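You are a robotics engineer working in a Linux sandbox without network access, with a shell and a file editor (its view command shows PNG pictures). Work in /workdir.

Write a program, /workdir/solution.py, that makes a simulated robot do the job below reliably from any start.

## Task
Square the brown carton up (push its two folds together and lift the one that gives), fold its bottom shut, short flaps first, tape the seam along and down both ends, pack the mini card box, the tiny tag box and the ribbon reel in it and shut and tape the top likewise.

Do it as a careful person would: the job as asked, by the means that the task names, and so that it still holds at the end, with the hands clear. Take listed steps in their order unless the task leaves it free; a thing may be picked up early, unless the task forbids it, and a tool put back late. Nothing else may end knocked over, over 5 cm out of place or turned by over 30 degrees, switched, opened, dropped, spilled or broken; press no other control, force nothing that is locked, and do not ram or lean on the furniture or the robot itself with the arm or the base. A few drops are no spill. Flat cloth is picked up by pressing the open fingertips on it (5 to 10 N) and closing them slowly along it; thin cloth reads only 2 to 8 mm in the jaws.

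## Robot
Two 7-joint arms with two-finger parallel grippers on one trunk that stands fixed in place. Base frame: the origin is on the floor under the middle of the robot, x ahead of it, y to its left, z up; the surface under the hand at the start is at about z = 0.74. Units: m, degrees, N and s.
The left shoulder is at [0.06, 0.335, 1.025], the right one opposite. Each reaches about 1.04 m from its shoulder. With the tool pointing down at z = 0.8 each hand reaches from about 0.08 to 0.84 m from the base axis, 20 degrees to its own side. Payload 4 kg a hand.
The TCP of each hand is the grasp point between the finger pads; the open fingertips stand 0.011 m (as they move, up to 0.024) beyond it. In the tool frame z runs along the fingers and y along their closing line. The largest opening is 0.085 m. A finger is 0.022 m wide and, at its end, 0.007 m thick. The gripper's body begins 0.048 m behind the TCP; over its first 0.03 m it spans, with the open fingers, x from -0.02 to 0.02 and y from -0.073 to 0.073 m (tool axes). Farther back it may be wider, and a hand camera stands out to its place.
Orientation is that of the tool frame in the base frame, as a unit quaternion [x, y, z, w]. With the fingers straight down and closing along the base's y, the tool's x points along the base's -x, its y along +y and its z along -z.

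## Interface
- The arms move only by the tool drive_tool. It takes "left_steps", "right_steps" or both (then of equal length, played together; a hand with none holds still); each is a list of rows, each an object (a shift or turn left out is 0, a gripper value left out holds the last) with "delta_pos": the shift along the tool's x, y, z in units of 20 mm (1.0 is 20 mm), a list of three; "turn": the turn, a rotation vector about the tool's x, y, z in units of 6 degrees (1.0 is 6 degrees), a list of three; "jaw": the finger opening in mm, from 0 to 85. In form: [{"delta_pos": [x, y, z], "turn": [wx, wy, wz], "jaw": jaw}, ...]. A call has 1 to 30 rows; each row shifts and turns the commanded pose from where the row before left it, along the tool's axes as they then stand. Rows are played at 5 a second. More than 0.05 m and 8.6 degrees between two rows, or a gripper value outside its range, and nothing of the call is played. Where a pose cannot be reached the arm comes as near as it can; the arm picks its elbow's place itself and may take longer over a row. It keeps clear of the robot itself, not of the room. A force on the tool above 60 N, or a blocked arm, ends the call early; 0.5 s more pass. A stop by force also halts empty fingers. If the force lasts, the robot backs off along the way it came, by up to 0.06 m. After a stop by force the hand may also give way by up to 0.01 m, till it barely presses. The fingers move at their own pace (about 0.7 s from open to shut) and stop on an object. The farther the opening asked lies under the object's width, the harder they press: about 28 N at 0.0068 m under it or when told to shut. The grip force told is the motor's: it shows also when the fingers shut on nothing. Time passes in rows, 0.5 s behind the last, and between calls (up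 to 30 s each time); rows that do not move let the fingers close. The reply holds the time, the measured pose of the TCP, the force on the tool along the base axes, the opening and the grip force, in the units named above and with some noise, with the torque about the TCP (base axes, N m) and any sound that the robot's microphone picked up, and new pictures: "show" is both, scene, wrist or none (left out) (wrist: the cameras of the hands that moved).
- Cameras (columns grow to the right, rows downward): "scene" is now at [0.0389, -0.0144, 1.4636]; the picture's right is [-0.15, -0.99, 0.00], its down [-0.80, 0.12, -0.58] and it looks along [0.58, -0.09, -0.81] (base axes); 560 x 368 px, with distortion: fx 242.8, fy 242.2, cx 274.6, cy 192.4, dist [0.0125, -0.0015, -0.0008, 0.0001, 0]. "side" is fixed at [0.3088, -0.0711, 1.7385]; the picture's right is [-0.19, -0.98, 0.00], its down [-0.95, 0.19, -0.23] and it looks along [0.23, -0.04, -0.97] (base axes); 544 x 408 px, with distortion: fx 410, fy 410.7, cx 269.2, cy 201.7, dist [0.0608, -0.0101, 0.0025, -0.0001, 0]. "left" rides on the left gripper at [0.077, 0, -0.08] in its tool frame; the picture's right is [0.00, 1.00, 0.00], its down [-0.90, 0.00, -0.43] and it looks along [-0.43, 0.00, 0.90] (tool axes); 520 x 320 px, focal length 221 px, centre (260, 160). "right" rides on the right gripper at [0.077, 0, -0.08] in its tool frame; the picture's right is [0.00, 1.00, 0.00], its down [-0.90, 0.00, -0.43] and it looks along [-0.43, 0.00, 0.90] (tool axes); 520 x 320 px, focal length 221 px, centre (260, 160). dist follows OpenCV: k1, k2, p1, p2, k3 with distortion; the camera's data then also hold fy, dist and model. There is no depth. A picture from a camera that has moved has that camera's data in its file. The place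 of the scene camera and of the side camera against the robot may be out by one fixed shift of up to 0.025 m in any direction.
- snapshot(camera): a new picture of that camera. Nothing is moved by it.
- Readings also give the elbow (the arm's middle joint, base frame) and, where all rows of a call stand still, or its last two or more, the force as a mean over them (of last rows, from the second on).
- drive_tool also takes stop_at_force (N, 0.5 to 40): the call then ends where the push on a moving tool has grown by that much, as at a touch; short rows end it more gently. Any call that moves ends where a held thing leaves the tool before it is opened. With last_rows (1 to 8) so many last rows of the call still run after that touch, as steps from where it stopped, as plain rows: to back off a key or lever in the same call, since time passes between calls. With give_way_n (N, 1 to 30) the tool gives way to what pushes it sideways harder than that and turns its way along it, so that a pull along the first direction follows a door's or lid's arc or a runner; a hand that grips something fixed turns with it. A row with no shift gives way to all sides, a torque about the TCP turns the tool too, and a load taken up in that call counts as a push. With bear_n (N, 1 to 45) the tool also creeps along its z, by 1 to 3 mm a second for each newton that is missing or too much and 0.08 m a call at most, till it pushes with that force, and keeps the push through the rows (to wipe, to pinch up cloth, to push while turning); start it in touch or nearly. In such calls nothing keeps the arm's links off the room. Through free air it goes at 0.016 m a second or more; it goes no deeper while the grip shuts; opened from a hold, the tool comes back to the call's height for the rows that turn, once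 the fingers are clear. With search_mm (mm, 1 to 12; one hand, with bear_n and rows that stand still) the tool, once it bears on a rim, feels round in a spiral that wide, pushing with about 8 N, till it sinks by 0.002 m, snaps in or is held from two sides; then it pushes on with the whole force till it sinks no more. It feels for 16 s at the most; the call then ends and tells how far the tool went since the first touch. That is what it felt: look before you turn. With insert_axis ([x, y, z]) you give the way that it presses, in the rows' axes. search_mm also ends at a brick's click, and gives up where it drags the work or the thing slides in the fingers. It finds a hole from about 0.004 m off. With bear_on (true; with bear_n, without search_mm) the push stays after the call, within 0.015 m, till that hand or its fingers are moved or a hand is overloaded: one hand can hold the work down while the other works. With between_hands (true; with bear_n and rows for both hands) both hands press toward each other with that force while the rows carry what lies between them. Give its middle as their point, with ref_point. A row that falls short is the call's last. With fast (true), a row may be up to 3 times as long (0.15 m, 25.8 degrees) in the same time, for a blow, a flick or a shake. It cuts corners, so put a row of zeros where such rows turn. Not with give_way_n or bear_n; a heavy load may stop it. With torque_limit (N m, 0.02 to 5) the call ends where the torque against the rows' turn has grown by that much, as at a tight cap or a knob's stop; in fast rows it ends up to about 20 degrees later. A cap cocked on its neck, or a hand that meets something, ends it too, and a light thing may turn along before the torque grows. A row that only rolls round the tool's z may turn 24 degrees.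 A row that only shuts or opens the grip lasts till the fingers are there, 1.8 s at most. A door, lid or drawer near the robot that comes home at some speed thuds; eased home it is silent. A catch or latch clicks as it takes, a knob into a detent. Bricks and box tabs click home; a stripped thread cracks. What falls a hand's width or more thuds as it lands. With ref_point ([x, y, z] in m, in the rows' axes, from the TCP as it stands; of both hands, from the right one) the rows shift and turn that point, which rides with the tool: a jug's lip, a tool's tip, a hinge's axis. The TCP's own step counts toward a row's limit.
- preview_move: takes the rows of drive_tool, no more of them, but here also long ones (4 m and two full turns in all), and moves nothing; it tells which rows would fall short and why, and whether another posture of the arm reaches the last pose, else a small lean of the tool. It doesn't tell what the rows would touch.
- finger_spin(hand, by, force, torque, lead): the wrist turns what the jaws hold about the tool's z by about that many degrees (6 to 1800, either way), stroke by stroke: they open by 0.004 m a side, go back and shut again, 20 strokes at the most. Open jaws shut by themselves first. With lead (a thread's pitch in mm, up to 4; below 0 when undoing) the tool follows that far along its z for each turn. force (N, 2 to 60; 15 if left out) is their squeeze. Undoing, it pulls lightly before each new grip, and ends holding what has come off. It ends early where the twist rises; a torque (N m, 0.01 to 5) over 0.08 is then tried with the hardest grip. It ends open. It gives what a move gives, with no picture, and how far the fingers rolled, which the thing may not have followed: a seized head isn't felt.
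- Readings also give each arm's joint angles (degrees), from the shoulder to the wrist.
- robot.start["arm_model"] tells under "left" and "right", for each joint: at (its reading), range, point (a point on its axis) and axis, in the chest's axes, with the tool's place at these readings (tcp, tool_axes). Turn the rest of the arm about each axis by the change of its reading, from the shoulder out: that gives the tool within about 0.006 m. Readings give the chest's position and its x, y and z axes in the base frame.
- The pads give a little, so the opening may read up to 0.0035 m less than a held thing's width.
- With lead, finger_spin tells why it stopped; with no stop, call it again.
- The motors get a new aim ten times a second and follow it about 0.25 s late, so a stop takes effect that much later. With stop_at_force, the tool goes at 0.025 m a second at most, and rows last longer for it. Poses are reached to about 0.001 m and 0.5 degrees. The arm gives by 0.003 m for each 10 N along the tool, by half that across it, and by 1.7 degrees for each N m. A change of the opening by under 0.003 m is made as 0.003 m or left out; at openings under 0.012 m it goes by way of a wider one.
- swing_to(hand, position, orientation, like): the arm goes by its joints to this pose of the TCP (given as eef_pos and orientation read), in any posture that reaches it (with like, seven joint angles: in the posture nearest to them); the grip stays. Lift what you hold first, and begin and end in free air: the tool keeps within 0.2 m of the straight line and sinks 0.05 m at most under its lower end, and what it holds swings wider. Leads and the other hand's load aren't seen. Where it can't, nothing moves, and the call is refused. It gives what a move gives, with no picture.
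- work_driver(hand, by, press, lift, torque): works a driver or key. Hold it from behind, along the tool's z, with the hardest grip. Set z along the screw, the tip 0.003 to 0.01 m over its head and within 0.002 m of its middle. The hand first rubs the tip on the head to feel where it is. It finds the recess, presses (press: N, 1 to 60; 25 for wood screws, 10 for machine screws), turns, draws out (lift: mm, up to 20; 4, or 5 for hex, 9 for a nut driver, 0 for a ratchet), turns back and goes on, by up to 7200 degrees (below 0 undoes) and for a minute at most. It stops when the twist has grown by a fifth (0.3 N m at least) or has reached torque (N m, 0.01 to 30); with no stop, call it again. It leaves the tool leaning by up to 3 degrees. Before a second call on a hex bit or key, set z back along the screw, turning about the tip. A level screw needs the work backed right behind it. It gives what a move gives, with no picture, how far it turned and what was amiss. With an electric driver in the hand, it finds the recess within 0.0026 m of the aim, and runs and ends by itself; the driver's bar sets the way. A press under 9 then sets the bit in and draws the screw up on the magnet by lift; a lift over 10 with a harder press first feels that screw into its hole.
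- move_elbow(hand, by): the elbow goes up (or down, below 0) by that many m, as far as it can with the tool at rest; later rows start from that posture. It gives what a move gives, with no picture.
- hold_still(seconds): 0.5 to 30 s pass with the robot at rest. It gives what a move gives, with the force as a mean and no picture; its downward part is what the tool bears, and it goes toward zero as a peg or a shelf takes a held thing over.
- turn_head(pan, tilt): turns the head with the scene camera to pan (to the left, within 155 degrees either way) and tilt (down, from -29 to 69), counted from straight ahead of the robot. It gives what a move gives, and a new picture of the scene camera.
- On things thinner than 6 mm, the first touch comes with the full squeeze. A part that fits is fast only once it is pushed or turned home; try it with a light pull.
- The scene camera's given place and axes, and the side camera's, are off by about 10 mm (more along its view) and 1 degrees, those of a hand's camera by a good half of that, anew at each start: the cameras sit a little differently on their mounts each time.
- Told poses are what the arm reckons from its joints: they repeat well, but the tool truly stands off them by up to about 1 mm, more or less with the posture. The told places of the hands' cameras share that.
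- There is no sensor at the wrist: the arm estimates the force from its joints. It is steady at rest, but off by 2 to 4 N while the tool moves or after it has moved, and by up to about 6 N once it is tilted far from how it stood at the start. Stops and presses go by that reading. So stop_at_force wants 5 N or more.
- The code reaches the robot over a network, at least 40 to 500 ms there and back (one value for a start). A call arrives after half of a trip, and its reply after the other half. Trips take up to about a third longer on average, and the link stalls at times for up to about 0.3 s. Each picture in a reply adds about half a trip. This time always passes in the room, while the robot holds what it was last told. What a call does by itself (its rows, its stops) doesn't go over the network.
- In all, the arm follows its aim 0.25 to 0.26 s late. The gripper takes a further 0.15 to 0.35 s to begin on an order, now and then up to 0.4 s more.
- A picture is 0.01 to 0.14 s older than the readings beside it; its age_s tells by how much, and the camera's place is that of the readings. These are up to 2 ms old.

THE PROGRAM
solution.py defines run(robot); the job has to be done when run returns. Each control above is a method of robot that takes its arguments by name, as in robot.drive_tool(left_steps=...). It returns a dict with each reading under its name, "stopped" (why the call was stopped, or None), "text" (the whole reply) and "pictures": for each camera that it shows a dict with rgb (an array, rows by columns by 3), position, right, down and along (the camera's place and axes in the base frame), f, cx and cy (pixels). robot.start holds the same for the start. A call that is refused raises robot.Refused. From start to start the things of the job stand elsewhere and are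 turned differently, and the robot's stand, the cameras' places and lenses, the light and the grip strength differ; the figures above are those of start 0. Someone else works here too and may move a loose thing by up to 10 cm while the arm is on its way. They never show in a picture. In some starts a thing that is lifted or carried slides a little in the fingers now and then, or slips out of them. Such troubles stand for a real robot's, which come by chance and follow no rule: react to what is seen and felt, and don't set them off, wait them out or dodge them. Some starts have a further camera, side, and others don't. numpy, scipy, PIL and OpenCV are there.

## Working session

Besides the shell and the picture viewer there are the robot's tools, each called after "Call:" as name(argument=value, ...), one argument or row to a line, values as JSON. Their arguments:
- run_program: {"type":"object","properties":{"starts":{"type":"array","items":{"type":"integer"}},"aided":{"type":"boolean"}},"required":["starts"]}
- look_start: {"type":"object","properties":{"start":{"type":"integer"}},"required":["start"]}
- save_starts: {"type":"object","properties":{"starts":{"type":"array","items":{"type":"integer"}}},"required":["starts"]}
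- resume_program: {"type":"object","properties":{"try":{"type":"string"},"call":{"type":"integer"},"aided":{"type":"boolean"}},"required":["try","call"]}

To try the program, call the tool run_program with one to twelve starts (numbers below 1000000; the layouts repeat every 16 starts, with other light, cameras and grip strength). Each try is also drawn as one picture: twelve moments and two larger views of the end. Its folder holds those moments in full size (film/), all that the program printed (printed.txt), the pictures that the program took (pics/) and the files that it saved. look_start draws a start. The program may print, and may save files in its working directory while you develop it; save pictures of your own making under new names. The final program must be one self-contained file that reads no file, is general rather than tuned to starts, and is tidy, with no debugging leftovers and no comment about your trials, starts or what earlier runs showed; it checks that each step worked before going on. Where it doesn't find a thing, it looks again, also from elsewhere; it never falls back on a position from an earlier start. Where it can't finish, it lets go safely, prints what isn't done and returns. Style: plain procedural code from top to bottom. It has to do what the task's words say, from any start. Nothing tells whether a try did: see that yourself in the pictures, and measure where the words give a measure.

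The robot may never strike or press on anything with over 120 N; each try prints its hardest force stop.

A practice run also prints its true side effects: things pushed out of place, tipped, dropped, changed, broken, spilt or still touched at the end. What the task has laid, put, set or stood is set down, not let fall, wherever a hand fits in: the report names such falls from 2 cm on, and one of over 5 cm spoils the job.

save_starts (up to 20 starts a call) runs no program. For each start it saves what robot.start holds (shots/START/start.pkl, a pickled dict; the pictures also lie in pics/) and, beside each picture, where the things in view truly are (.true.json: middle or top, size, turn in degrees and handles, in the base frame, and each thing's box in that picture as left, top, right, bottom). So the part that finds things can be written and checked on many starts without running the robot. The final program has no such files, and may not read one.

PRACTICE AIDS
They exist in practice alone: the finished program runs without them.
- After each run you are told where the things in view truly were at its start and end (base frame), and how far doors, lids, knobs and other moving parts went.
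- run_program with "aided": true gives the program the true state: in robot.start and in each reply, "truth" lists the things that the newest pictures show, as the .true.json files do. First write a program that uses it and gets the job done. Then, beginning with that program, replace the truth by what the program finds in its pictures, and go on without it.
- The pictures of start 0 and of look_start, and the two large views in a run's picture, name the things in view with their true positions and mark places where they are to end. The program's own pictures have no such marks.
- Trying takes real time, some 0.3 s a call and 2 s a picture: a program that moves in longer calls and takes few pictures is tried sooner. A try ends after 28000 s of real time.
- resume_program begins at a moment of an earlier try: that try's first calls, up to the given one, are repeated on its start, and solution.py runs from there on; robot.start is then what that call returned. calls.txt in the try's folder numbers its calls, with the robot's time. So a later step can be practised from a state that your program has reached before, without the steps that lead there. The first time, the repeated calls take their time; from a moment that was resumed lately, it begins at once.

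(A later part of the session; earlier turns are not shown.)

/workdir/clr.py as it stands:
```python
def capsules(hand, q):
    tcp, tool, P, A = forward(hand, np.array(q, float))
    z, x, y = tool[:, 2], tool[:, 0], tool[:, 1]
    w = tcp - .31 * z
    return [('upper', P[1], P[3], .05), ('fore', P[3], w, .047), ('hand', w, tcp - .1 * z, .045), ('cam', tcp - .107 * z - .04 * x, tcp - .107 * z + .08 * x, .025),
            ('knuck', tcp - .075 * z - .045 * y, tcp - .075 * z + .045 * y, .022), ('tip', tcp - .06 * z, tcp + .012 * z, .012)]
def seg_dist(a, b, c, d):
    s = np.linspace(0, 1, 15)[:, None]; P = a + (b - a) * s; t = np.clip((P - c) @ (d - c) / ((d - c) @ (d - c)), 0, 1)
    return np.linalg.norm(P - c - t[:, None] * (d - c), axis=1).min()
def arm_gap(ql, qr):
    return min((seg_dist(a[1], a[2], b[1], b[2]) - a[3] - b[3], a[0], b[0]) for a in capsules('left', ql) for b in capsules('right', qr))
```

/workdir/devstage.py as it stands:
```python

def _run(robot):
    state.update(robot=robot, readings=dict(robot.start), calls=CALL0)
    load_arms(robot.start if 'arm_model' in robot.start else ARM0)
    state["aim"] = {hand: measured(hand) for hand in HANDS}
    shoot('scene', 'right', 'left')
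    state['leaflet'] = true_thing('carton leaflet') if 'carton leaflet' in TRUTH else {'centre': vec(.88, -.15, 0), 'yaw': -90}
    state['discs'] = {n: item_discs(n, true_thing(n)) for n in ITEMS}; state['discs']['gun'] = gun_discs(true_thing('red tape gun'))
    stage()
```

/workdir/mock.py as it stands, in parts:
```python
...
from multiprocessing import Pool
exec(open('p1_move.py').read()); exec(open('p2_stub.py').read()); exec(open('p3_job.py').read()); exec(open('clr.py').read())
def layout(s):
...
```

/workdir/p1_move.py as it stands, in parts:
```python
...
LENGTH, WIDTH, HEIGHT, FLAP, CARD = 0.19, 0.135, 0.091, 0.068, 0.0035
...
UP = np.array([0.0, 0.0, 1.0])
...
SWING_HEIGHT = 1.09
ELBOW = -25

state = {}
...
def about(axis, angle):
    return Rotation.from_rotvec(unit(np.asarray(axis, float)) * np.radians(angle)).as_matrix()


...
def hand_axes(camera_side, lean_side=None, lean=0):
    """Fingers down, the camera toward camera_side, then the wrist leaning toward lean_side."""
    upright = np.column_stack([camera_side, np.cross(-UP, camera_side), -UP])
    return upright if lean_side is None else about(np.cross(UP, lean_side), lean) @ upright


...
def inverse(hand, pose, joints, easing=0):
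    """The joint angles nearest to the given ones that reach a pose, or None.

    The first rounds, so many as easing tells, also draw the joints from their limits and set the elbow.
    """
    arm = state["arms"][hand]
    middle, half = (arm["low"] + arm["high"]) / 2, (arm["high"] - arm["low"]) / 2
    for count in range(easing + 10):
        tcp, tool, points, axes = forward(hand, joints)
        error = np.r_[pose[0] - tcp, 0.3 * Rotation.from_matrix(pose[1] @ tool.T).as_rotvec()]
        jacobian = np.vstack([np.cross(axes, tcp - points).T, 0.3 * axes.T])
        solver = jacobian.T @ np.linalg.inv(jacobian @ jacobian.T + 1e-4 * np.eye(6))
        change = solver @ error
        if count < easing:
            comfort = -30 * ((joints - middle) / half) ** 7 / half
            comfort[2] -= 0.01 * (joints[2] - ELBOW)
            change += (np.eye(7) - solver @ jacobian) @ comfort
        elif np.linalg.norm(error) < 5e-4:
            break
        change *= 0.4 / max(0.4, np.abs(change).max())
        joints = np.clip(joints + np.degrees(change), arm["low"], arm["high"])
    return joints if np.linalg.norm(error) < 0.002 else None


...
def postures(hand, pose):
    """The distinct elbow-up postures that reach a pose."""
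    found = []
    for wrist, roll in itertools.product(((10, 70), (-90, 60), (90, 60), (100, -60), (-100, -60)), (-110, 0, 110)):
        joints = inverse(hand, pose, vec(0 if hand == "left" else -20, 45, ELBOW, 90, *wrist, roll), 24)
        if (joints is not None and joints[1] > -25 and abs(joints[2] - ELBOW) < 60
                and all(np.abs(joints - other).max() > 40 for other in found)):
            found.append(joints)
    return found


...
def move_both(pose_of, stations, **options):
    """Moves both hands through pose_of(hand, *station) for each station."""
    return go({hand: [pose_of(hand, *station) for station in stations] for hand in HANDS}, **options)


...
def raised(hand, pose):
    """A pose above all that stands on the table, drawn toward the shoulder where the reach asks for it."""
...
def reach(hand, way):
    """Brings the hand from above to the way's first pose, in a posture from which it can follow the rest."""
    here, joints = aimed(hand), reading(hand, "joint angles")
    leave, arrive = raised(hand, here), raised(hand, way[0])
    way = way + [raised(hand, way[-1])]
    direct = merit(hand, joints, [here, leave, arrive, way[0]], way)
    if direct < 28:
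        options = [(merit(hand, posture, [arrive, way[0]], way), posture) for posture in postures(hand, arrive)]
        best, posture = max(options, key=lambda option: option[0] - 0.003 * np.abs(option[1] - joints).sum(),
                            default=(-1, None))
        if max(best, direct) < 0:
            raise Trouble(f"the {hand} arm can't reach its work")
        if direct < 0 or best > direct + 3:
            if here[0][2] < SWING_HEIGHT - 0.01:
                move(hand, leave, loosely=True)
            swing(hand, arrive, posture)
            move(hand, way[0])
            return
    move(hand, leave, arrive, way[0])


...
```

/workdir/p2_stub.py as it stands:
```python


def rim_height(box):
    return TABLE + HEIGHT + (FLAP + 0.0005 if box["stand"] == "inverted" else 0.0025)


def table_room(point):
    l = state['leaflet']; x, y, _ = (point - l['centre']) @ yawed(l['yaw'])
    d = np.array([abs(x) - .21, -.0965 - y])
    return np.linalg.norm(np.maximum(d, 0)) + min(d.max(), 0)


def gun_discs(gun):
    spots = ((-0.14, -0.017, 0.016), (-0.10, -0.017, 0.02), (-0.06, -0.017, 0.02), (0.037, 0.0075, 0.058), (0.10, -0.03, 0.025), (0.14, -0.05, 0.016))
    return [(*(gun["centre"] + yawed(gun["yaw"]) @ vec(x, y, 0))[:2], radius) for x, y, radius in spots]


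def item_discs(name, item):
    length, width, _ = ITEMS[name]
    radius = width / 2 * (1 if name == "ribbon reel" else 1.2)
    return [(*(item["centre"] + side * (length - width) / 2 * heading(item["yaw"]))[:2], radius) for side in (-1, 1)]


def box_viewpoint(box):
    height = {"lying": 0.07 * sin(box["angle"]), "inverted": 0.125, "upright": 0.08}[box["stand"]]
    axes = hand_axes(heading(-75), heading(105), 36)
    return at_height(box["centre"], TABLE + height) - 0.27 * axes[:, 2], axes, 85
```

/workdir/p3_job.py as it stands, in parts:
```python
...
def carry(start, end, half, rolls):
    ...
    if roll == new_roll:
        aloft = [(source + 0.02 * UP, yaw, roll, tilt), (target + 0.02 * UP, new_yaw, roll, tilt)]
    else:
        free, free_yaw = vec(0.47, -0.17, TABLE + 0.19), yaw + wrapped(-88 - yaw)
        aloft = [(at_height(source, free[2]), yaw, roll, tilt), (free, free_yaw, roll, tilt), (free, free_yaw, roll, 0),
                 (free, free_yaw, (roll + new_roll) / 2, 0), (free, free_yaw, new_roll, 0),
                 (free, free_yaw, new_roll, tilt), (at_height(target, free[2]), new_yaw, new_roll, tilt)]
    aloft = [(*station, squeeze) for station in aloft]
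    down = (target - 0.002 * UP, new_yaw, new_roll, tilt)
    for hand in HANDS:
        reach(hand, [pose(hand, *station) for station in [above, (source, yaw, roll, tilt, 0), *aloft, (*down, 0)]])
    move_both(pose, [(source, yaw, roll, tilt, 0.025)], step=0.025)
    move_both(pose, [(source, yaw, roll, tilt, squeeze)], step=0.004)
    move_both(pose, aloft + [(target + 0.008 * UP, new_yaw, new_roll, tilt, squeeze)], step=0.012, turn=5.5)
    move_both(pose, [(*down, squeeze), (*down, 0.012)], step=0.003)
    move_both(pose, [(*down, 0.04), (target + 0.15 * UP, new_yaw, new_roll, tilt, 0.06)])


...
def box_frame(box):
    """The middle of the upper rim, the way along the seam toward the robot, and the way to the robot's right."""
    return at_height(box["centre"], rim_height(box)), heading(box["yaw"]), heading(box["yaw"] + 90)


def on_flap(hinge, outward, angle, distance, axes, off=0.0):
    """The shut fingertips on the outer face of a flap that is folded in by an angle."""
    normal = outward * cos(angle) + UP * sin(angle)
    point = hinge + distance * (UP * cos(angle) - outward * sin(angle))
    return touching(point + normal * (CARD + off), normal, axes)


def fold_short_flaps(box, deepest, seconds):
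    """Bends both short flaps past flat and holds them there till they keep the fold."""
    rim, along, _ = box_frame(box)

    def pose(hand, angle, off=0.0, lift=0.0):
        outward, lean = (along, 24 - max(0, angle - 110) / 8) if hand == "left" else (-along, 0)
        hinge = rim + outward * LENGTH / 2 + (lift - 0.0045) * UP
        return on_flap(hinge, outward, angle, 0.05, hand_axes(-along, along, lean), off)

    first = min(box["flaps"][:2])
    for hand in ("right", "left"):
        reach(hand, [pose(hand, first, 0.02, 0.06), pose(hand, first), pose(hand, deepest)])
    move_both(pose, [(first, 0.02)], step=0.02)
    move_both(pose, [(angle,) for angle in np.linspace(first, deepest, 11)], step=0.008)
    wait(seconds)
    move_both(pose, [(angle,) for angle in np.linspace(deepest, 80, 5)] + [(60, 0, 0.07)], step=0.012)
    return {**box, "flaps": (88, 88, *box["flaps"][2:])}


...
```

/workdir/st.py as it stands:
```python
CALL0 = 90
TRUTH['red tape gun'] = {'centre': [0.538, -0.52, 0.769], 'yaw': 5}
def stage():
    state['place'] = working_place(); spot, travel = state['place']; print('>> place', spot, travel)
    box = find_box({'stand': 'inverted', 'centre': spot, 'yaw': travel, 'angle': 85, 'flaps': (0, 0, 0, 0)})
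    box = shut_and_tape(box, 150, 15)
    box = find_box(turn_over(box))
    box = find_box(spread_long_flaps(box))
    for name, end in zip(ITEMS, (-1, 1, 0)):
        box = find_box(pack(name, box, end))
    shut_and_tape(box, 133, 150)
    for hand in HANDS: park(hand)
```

```bash
cd /workdir; python3 - <<'E'
s=open('p1_move.py').read()
s=s.replace("    way = way + [raised(hand, way[-1])]\n","")
s=s.replace("ELBOW = -25\n",'ELBOW = {"left": -15, "right": -45}\n').replace("- ELBOW)","- ELBOW[hand])").replace("45, ELBOW, 90","45, ELBOW[hand], 90")
open('p1_move.py','w').write(s)
s=open('p3_job.py').read()
s=s.replace("*aloft, (*down, 0)]])","*aloft, (*down, 0), away]])").replace('''    move_both(pose, [(*down, 0.04), (target + 0.15 * UP, new_yaw, new_roll, tilt, 0.06)])''','''    move_both(pose, [(*down, 0.04), away])''').replace('''    down = (target - 0.002 * UP, new_yaw, new_roll, tilt)
''','''    down = (target - 0.002 * UP, new_yaw, new_roll, tilt)
    away = (target + 0.15 * UP, new_yaw, new_roll, tilt, 0.05)
''')
open('p3_job.py','w').write(s)
E
time python3 mock.py 0 7 10 12
```

```text
0 t=1048 sq [  0.49  -0.14 -83.  ]->[  0.49  -0.14 -83.  ] B [ 0.49 -0.18] 194 
('reach:l', 545, array([ 0.46, -0.04,  1.06]), array([ 0.19, -0.74, -0.64]), array([  -3.,   22.,  -33.,  112.,  119.,  -30., -169.]))
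     low: reach:l=-1(q0) stand_up.carry:r=7(q5) take_gun:r=6(q6)
     near: park.reach=15(cam/cam) fold_short_flaps.reach=13(hand/upper) fold_short_flaps.reach.swing=24(hand/upper) fold_short_flaps=-21(cam/cam) fold_long_flaps=12(tip/tip) lay_tape=38(cam/knuck) spread_long_flaps=11(cam/cam)
     swings: park:r park:l reach:r park:r reach:l stand_up.carry:l stand_up.carry:r park:r reach:l park:r fold_short_flaps:l reach:l fold_long_flaps:l reach:l lay_tape:l reach:l turn_over.carry:l turn_over.carry:r park:r reach:l spread_long_flaps:l reach:l pack:l reach:l lay_tape:l reach:l
7 t=1058 sq [  0.42  -0.18 -85.  ]->[  0.42  -0.18 -85.  ] B [ 0.44 -0.11] 204 
('reach:l', 543, array([0.38, 0.02, 1.09]), array([ 0.31, -0.7 , -0.64]), array([ -14.,    1.,  -36.,  127.,  109.,  -34., -170.]))
     low: reach:l=-1(q0) stand_up.carry:r=6(q5) turn_over.carry:l=2(q4)
     near: park.reach=15(cam/cam) fold_short_flaps.reach=8(hand/upper) fold_short_flaps=-22(cam/cam) fold_long_flaps=12(tip/tip) lay_tape=38(cam/knuck) spread_long_flaps=12(cam/cam)
     swings: park:r reach:l park:l reach:r park:r reach:l stand_up.carry:l stand_up.carry:r park:r reach:l park:r fold_long_flaps:l reach:l turn_over.carry:l turn_over.carry:r park:r reach:l spread_long_flaps:l reach:l pack:l reach:l fold_long_flaps:l reach:l
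10 t=1088 sq [   0.33   -0.21 -105.  ]->[   0.39   -0.19 -102.  ] B [ 0.43 -0.14] 202 
('reach:l', 576, array([ 0.38, -0.  ,  1.09]), array([ 0.29, -0.71, -0.64]), array([ -11.,    2.,  -37.,  126.,  109.,  -31., -172.]))
     low: reach:l=-1(q0) take_gun:r=7(q6) turn_over.carry:l=4(q4)
     near: park.reach=15(cam/cam) fold_short_flaps.reach=8(hand/upper) fold_short_flaps=-22(cam/cam) fold_long_flaps=12(tip/tip) lay_tape=38(cam/knuck) spread_long_flaps=12(cam/cam)
     swings: park:r park:l reach:r park:r reach:l stand_up.carry:l stand_up.carry:r park:r reach:l park:r fold_long_flaps:l reach:l turn_over.carry:l turn_over.carry:r park:r reach:l spread_long_flaps:l reach:l pack:l reach:l fold_long_flaps:l reach:l
12 t=1102 sq [  0.53  -0.11 -20.  ]->[  0.51  -0.15 -82.  ] B [ 0.49 -0.18] 194 
('reach:l', 587, array([ 0.46, -0.04,  1.06]), array([ 0.19, -0.74, -0.64]), array([  -3.,   22.,  -33.,  112.,  119.,  -30., -169.]))
     low: reach:l=-1(q0) slide_flat.reach:l=7(q5) stand_up.carry:r=6(q5) take_gun:r=7(q6)
     near: park.reach=15(cam/cam) fold_short_flaps.reach=13(hand/upper) fold_short_flaps.reach.swing=24(hand/upper) fold_short_flaps=-21(cam/cam) fold_long_flaps=12(tip/tip) lay_tape=38(cam/knuck) spread_long_flaps=11(cam/cam)
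     swings: park:r park:l reach:r park:r slide_flat:l slide_flat:r park:r reach:l square_up:l reach:l stand_up.carry:l stand_up.carry:r park:r reach:l park:r fold_short_flaps:l reach:l fold_long_flaps:l reach:l lay_tape:l reach:l turn_over.carry:l turn_over.carry:r park:r reach:l spread_long_flaps:l reach:l pack:l reach:l pack:l reach:l
real	0m17.836s
user	0m33.923s
sys	0m0.075s
```

```bash
cd /workdir; python3 - <<'E'
s=open('p3_job.py').read()
a=s.index('def fold_short_flaps'); b=s.index('    first = min(box["flaps"][:2])')
s=s[:a]+'''def fold_short_flaps(box, deepest, seconds):
    """Bends both short flaps past flat and holds them there till they keep the fold."""
    rim, along, across = box_frame(box)

    def pose(hand, angle, off=0.0, lift=0.0):
        outward, axes = -along, hand_axes(-along)
        if hand == "left":
            aside = about(along, np.interp(angle, (50, 130), (14, 0)))
            outward, axes = along, aside @ hand_axes(-along, along, np.interp(angle, (110, 150), (24, 19)))
        return on_flap(rim + outward * LENGTH / 2 + (lift - 0.0045) * UP, outward, angle, 0.05, axes, off)

'''+s[b:]
open('p3_job.py','w').write(s)
E
time python3 mock.py 0 7 | grep near
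```

```text
     near: park.reach=21(cam/cam) fold_short_flaps.reach.swing=47(hand/upper) fold_short_flaps=-20(cam/cam) fold_long_flaps=12(tip/tip) lay_tape=38(cam/knuck) spread_long_flaps=11(cam/cam)
     near: park.reach=21(cam/cam) fold_short_flaps=-20(cam/cam) fold_long_flaps=12(tip/tip) lay_tape=38(cam/knuck) spread_long_flaps=12(cam/cam)
real	0m7.946s
user	0m15.311s
sys	0m0.068s
```

```bash
cd /workdir; ./mk.sh p1_move.py p2_stub.py p3_job.py devlog.py devtruth.py devarm.py devstage.py st.py
```

```text
(no output)
```

Call:
resume_program(
  try="030_start0",
  call=90,
  aided=true,
)

```text
start 0: the program ran to its end; ended at 790 s after 189 calls; force stops 0; side effects: none; picture: runs/033_start0/film.png
truly, at the start (base frame, m): brown carton middle [0.481, -0.077, 0.742], turned -83.0 degrees; mini card box middle [0.633, 0.079, 0.756], turned 9.0 degrees; brown carton inside top [0.442, -0.082, 0.811], turned -83.0 degrees; tiny tag box middle [0.503, 0.1, 0.754], turned 144.0 degrees; ribbon reel middle [0.764, 0.078, 0.753], turned -167.0 degrees; brown carton back top flap middle [0.576, -0.202, 0.75], turned to 0.0 degrees (shut 90.0, open 0.0); brown carton back wall middle [0.497, -0.211, 0.75], turned to 178.0 degrees (shut 90.0, open 0.0); brown carton back bottom flap middle [0.417, -0.221, 0.75], turned to 0.0 degrees (shut 90.0, open 0.0); red tape gun middle [0.538, -0.52, 0.769], turned 5.0 degrees; brown carton front top flap middle [0.56, -0.068, 0.742], turned to 0.0 degrees (shut 90.0, open 0.0); brown carton left top flap middle [0.553, -0.041, 0.748], turned to 0.0 degrees (shut 90.0, open 0.0); brown carton left wall middle [0.478, -0.05, 0.748], turned to 2.0 degrees (shut 90.0, open 0.0); brown carton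 front bottom flap middle [0.401, -0.087, 0.742], turned to 0.0 degrees (shut 90.0, open 0.0); carton leaflet middle [0.878, -0.221, 0.873], turned -81.0 degrees; brown carton left bottom flap middle [0.402, -0.059, 0.748], turned to 0.0 degrees (shut 90.0, open 0.0)
truly, at the end (base frame, m): brown carton middle [0.515, -0.242, 0.787], turned -166.0 degrees; mini card box middle [0.554, -0.171, 0.763], turned -75.0 degrees; brown carton inside top [0.498, -0.175, 0.748], turned -166.0 degrees; tiny tag box middle [0.443, -0.199, 0.761], turned 104.0 degrees; ribbon reel middle [0.844, 0.057, 0.753], turned -167.0 degrees; brown carton left wall middle [0.59, -0.152, 0.787], turned to 87.7 degrees (shut 90.0, open 0.0); brown carton left top flap middle [0.59, -0.152, 0.864], turned to -0.0 degrees (shut 90.0, open 0.0); carton leaflet middle [0.878, -0.221, 0.873], turned -81.0 degrees; brown carton left bottom flap middle [0.557, -0.161, 0.745], turned to 89.7 degrees (shut 90.0, open 0.0); brown carton back top flap middle [0.473, -0.096, 0.865], turned to -23.0 degrees (shut 90.0, open 0.0); brown carton back wall middle [0.476, -0.109, 0.787], turned to 92.3 degrees (shut 90.0, open 0.0); brown carton back bottom flap middle [0.485, -0.142, 0.742], turned to 90.0 degrees (shut 90.0, open 0.0); red tape gun middle [0.54, -0.52, 0.769], turned 5.0 degrees; brown carton front bottom flap middle [0.507, -0.209, 0.742], turned to 90.0 degrees (shut 90.0, open 0.0); brown carton front top flap middle [0.518, -0.256, 0.864], turned to -24.6 degrees (shut 90.0, open 0.0); brown carton right bottom flap middle [0.435, -0.189, 0.745], turned to 89.7 degrees (shut 90.0, open 0.0)
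truly, parts that move: brown carton back top flap turns from 90 (shut) to 0 (open) degrees: 0 at the start, -46.3 to 1.6 on the way, -23 at the end; brown carton back wall turns from 90 (shut) to 0 (open) degrees: 178 at the start, 91.5 to 178 on the way, 92.3 at the end; brown carton back bottom flap turns from 90 (shut) to 0 (open) degrees: 0 at the start, -1.5 to 90.4 on the way, 90 at the end; brown carton front top flap turns from 90 (shut) to 0 (open) degrees: 0 at the start, -49.6 to 1.3 on the way, -24.6 at the end; brown carton left top flap turns from 90 (shut) to 0 (open) degrees: 0 at the start, 0 to 0 on the way, -0 at the end; brown carton left wall turns from 90 (shut) to 0 (open) degrees: 2 at the start, 2 to 88.5 on the way, 87.7 at the end; brown carton front bottom flap turns from 90 (shut) to 0 (open) degrees: 0 at the start, -1.5 to 90.4 on the way, 90 at the end; brown carton left bottom flap turns from 90 (shut) to 0 (open) degrees: 0 at the start, 0 to 143.1 on the way, 89.7 at the end
```

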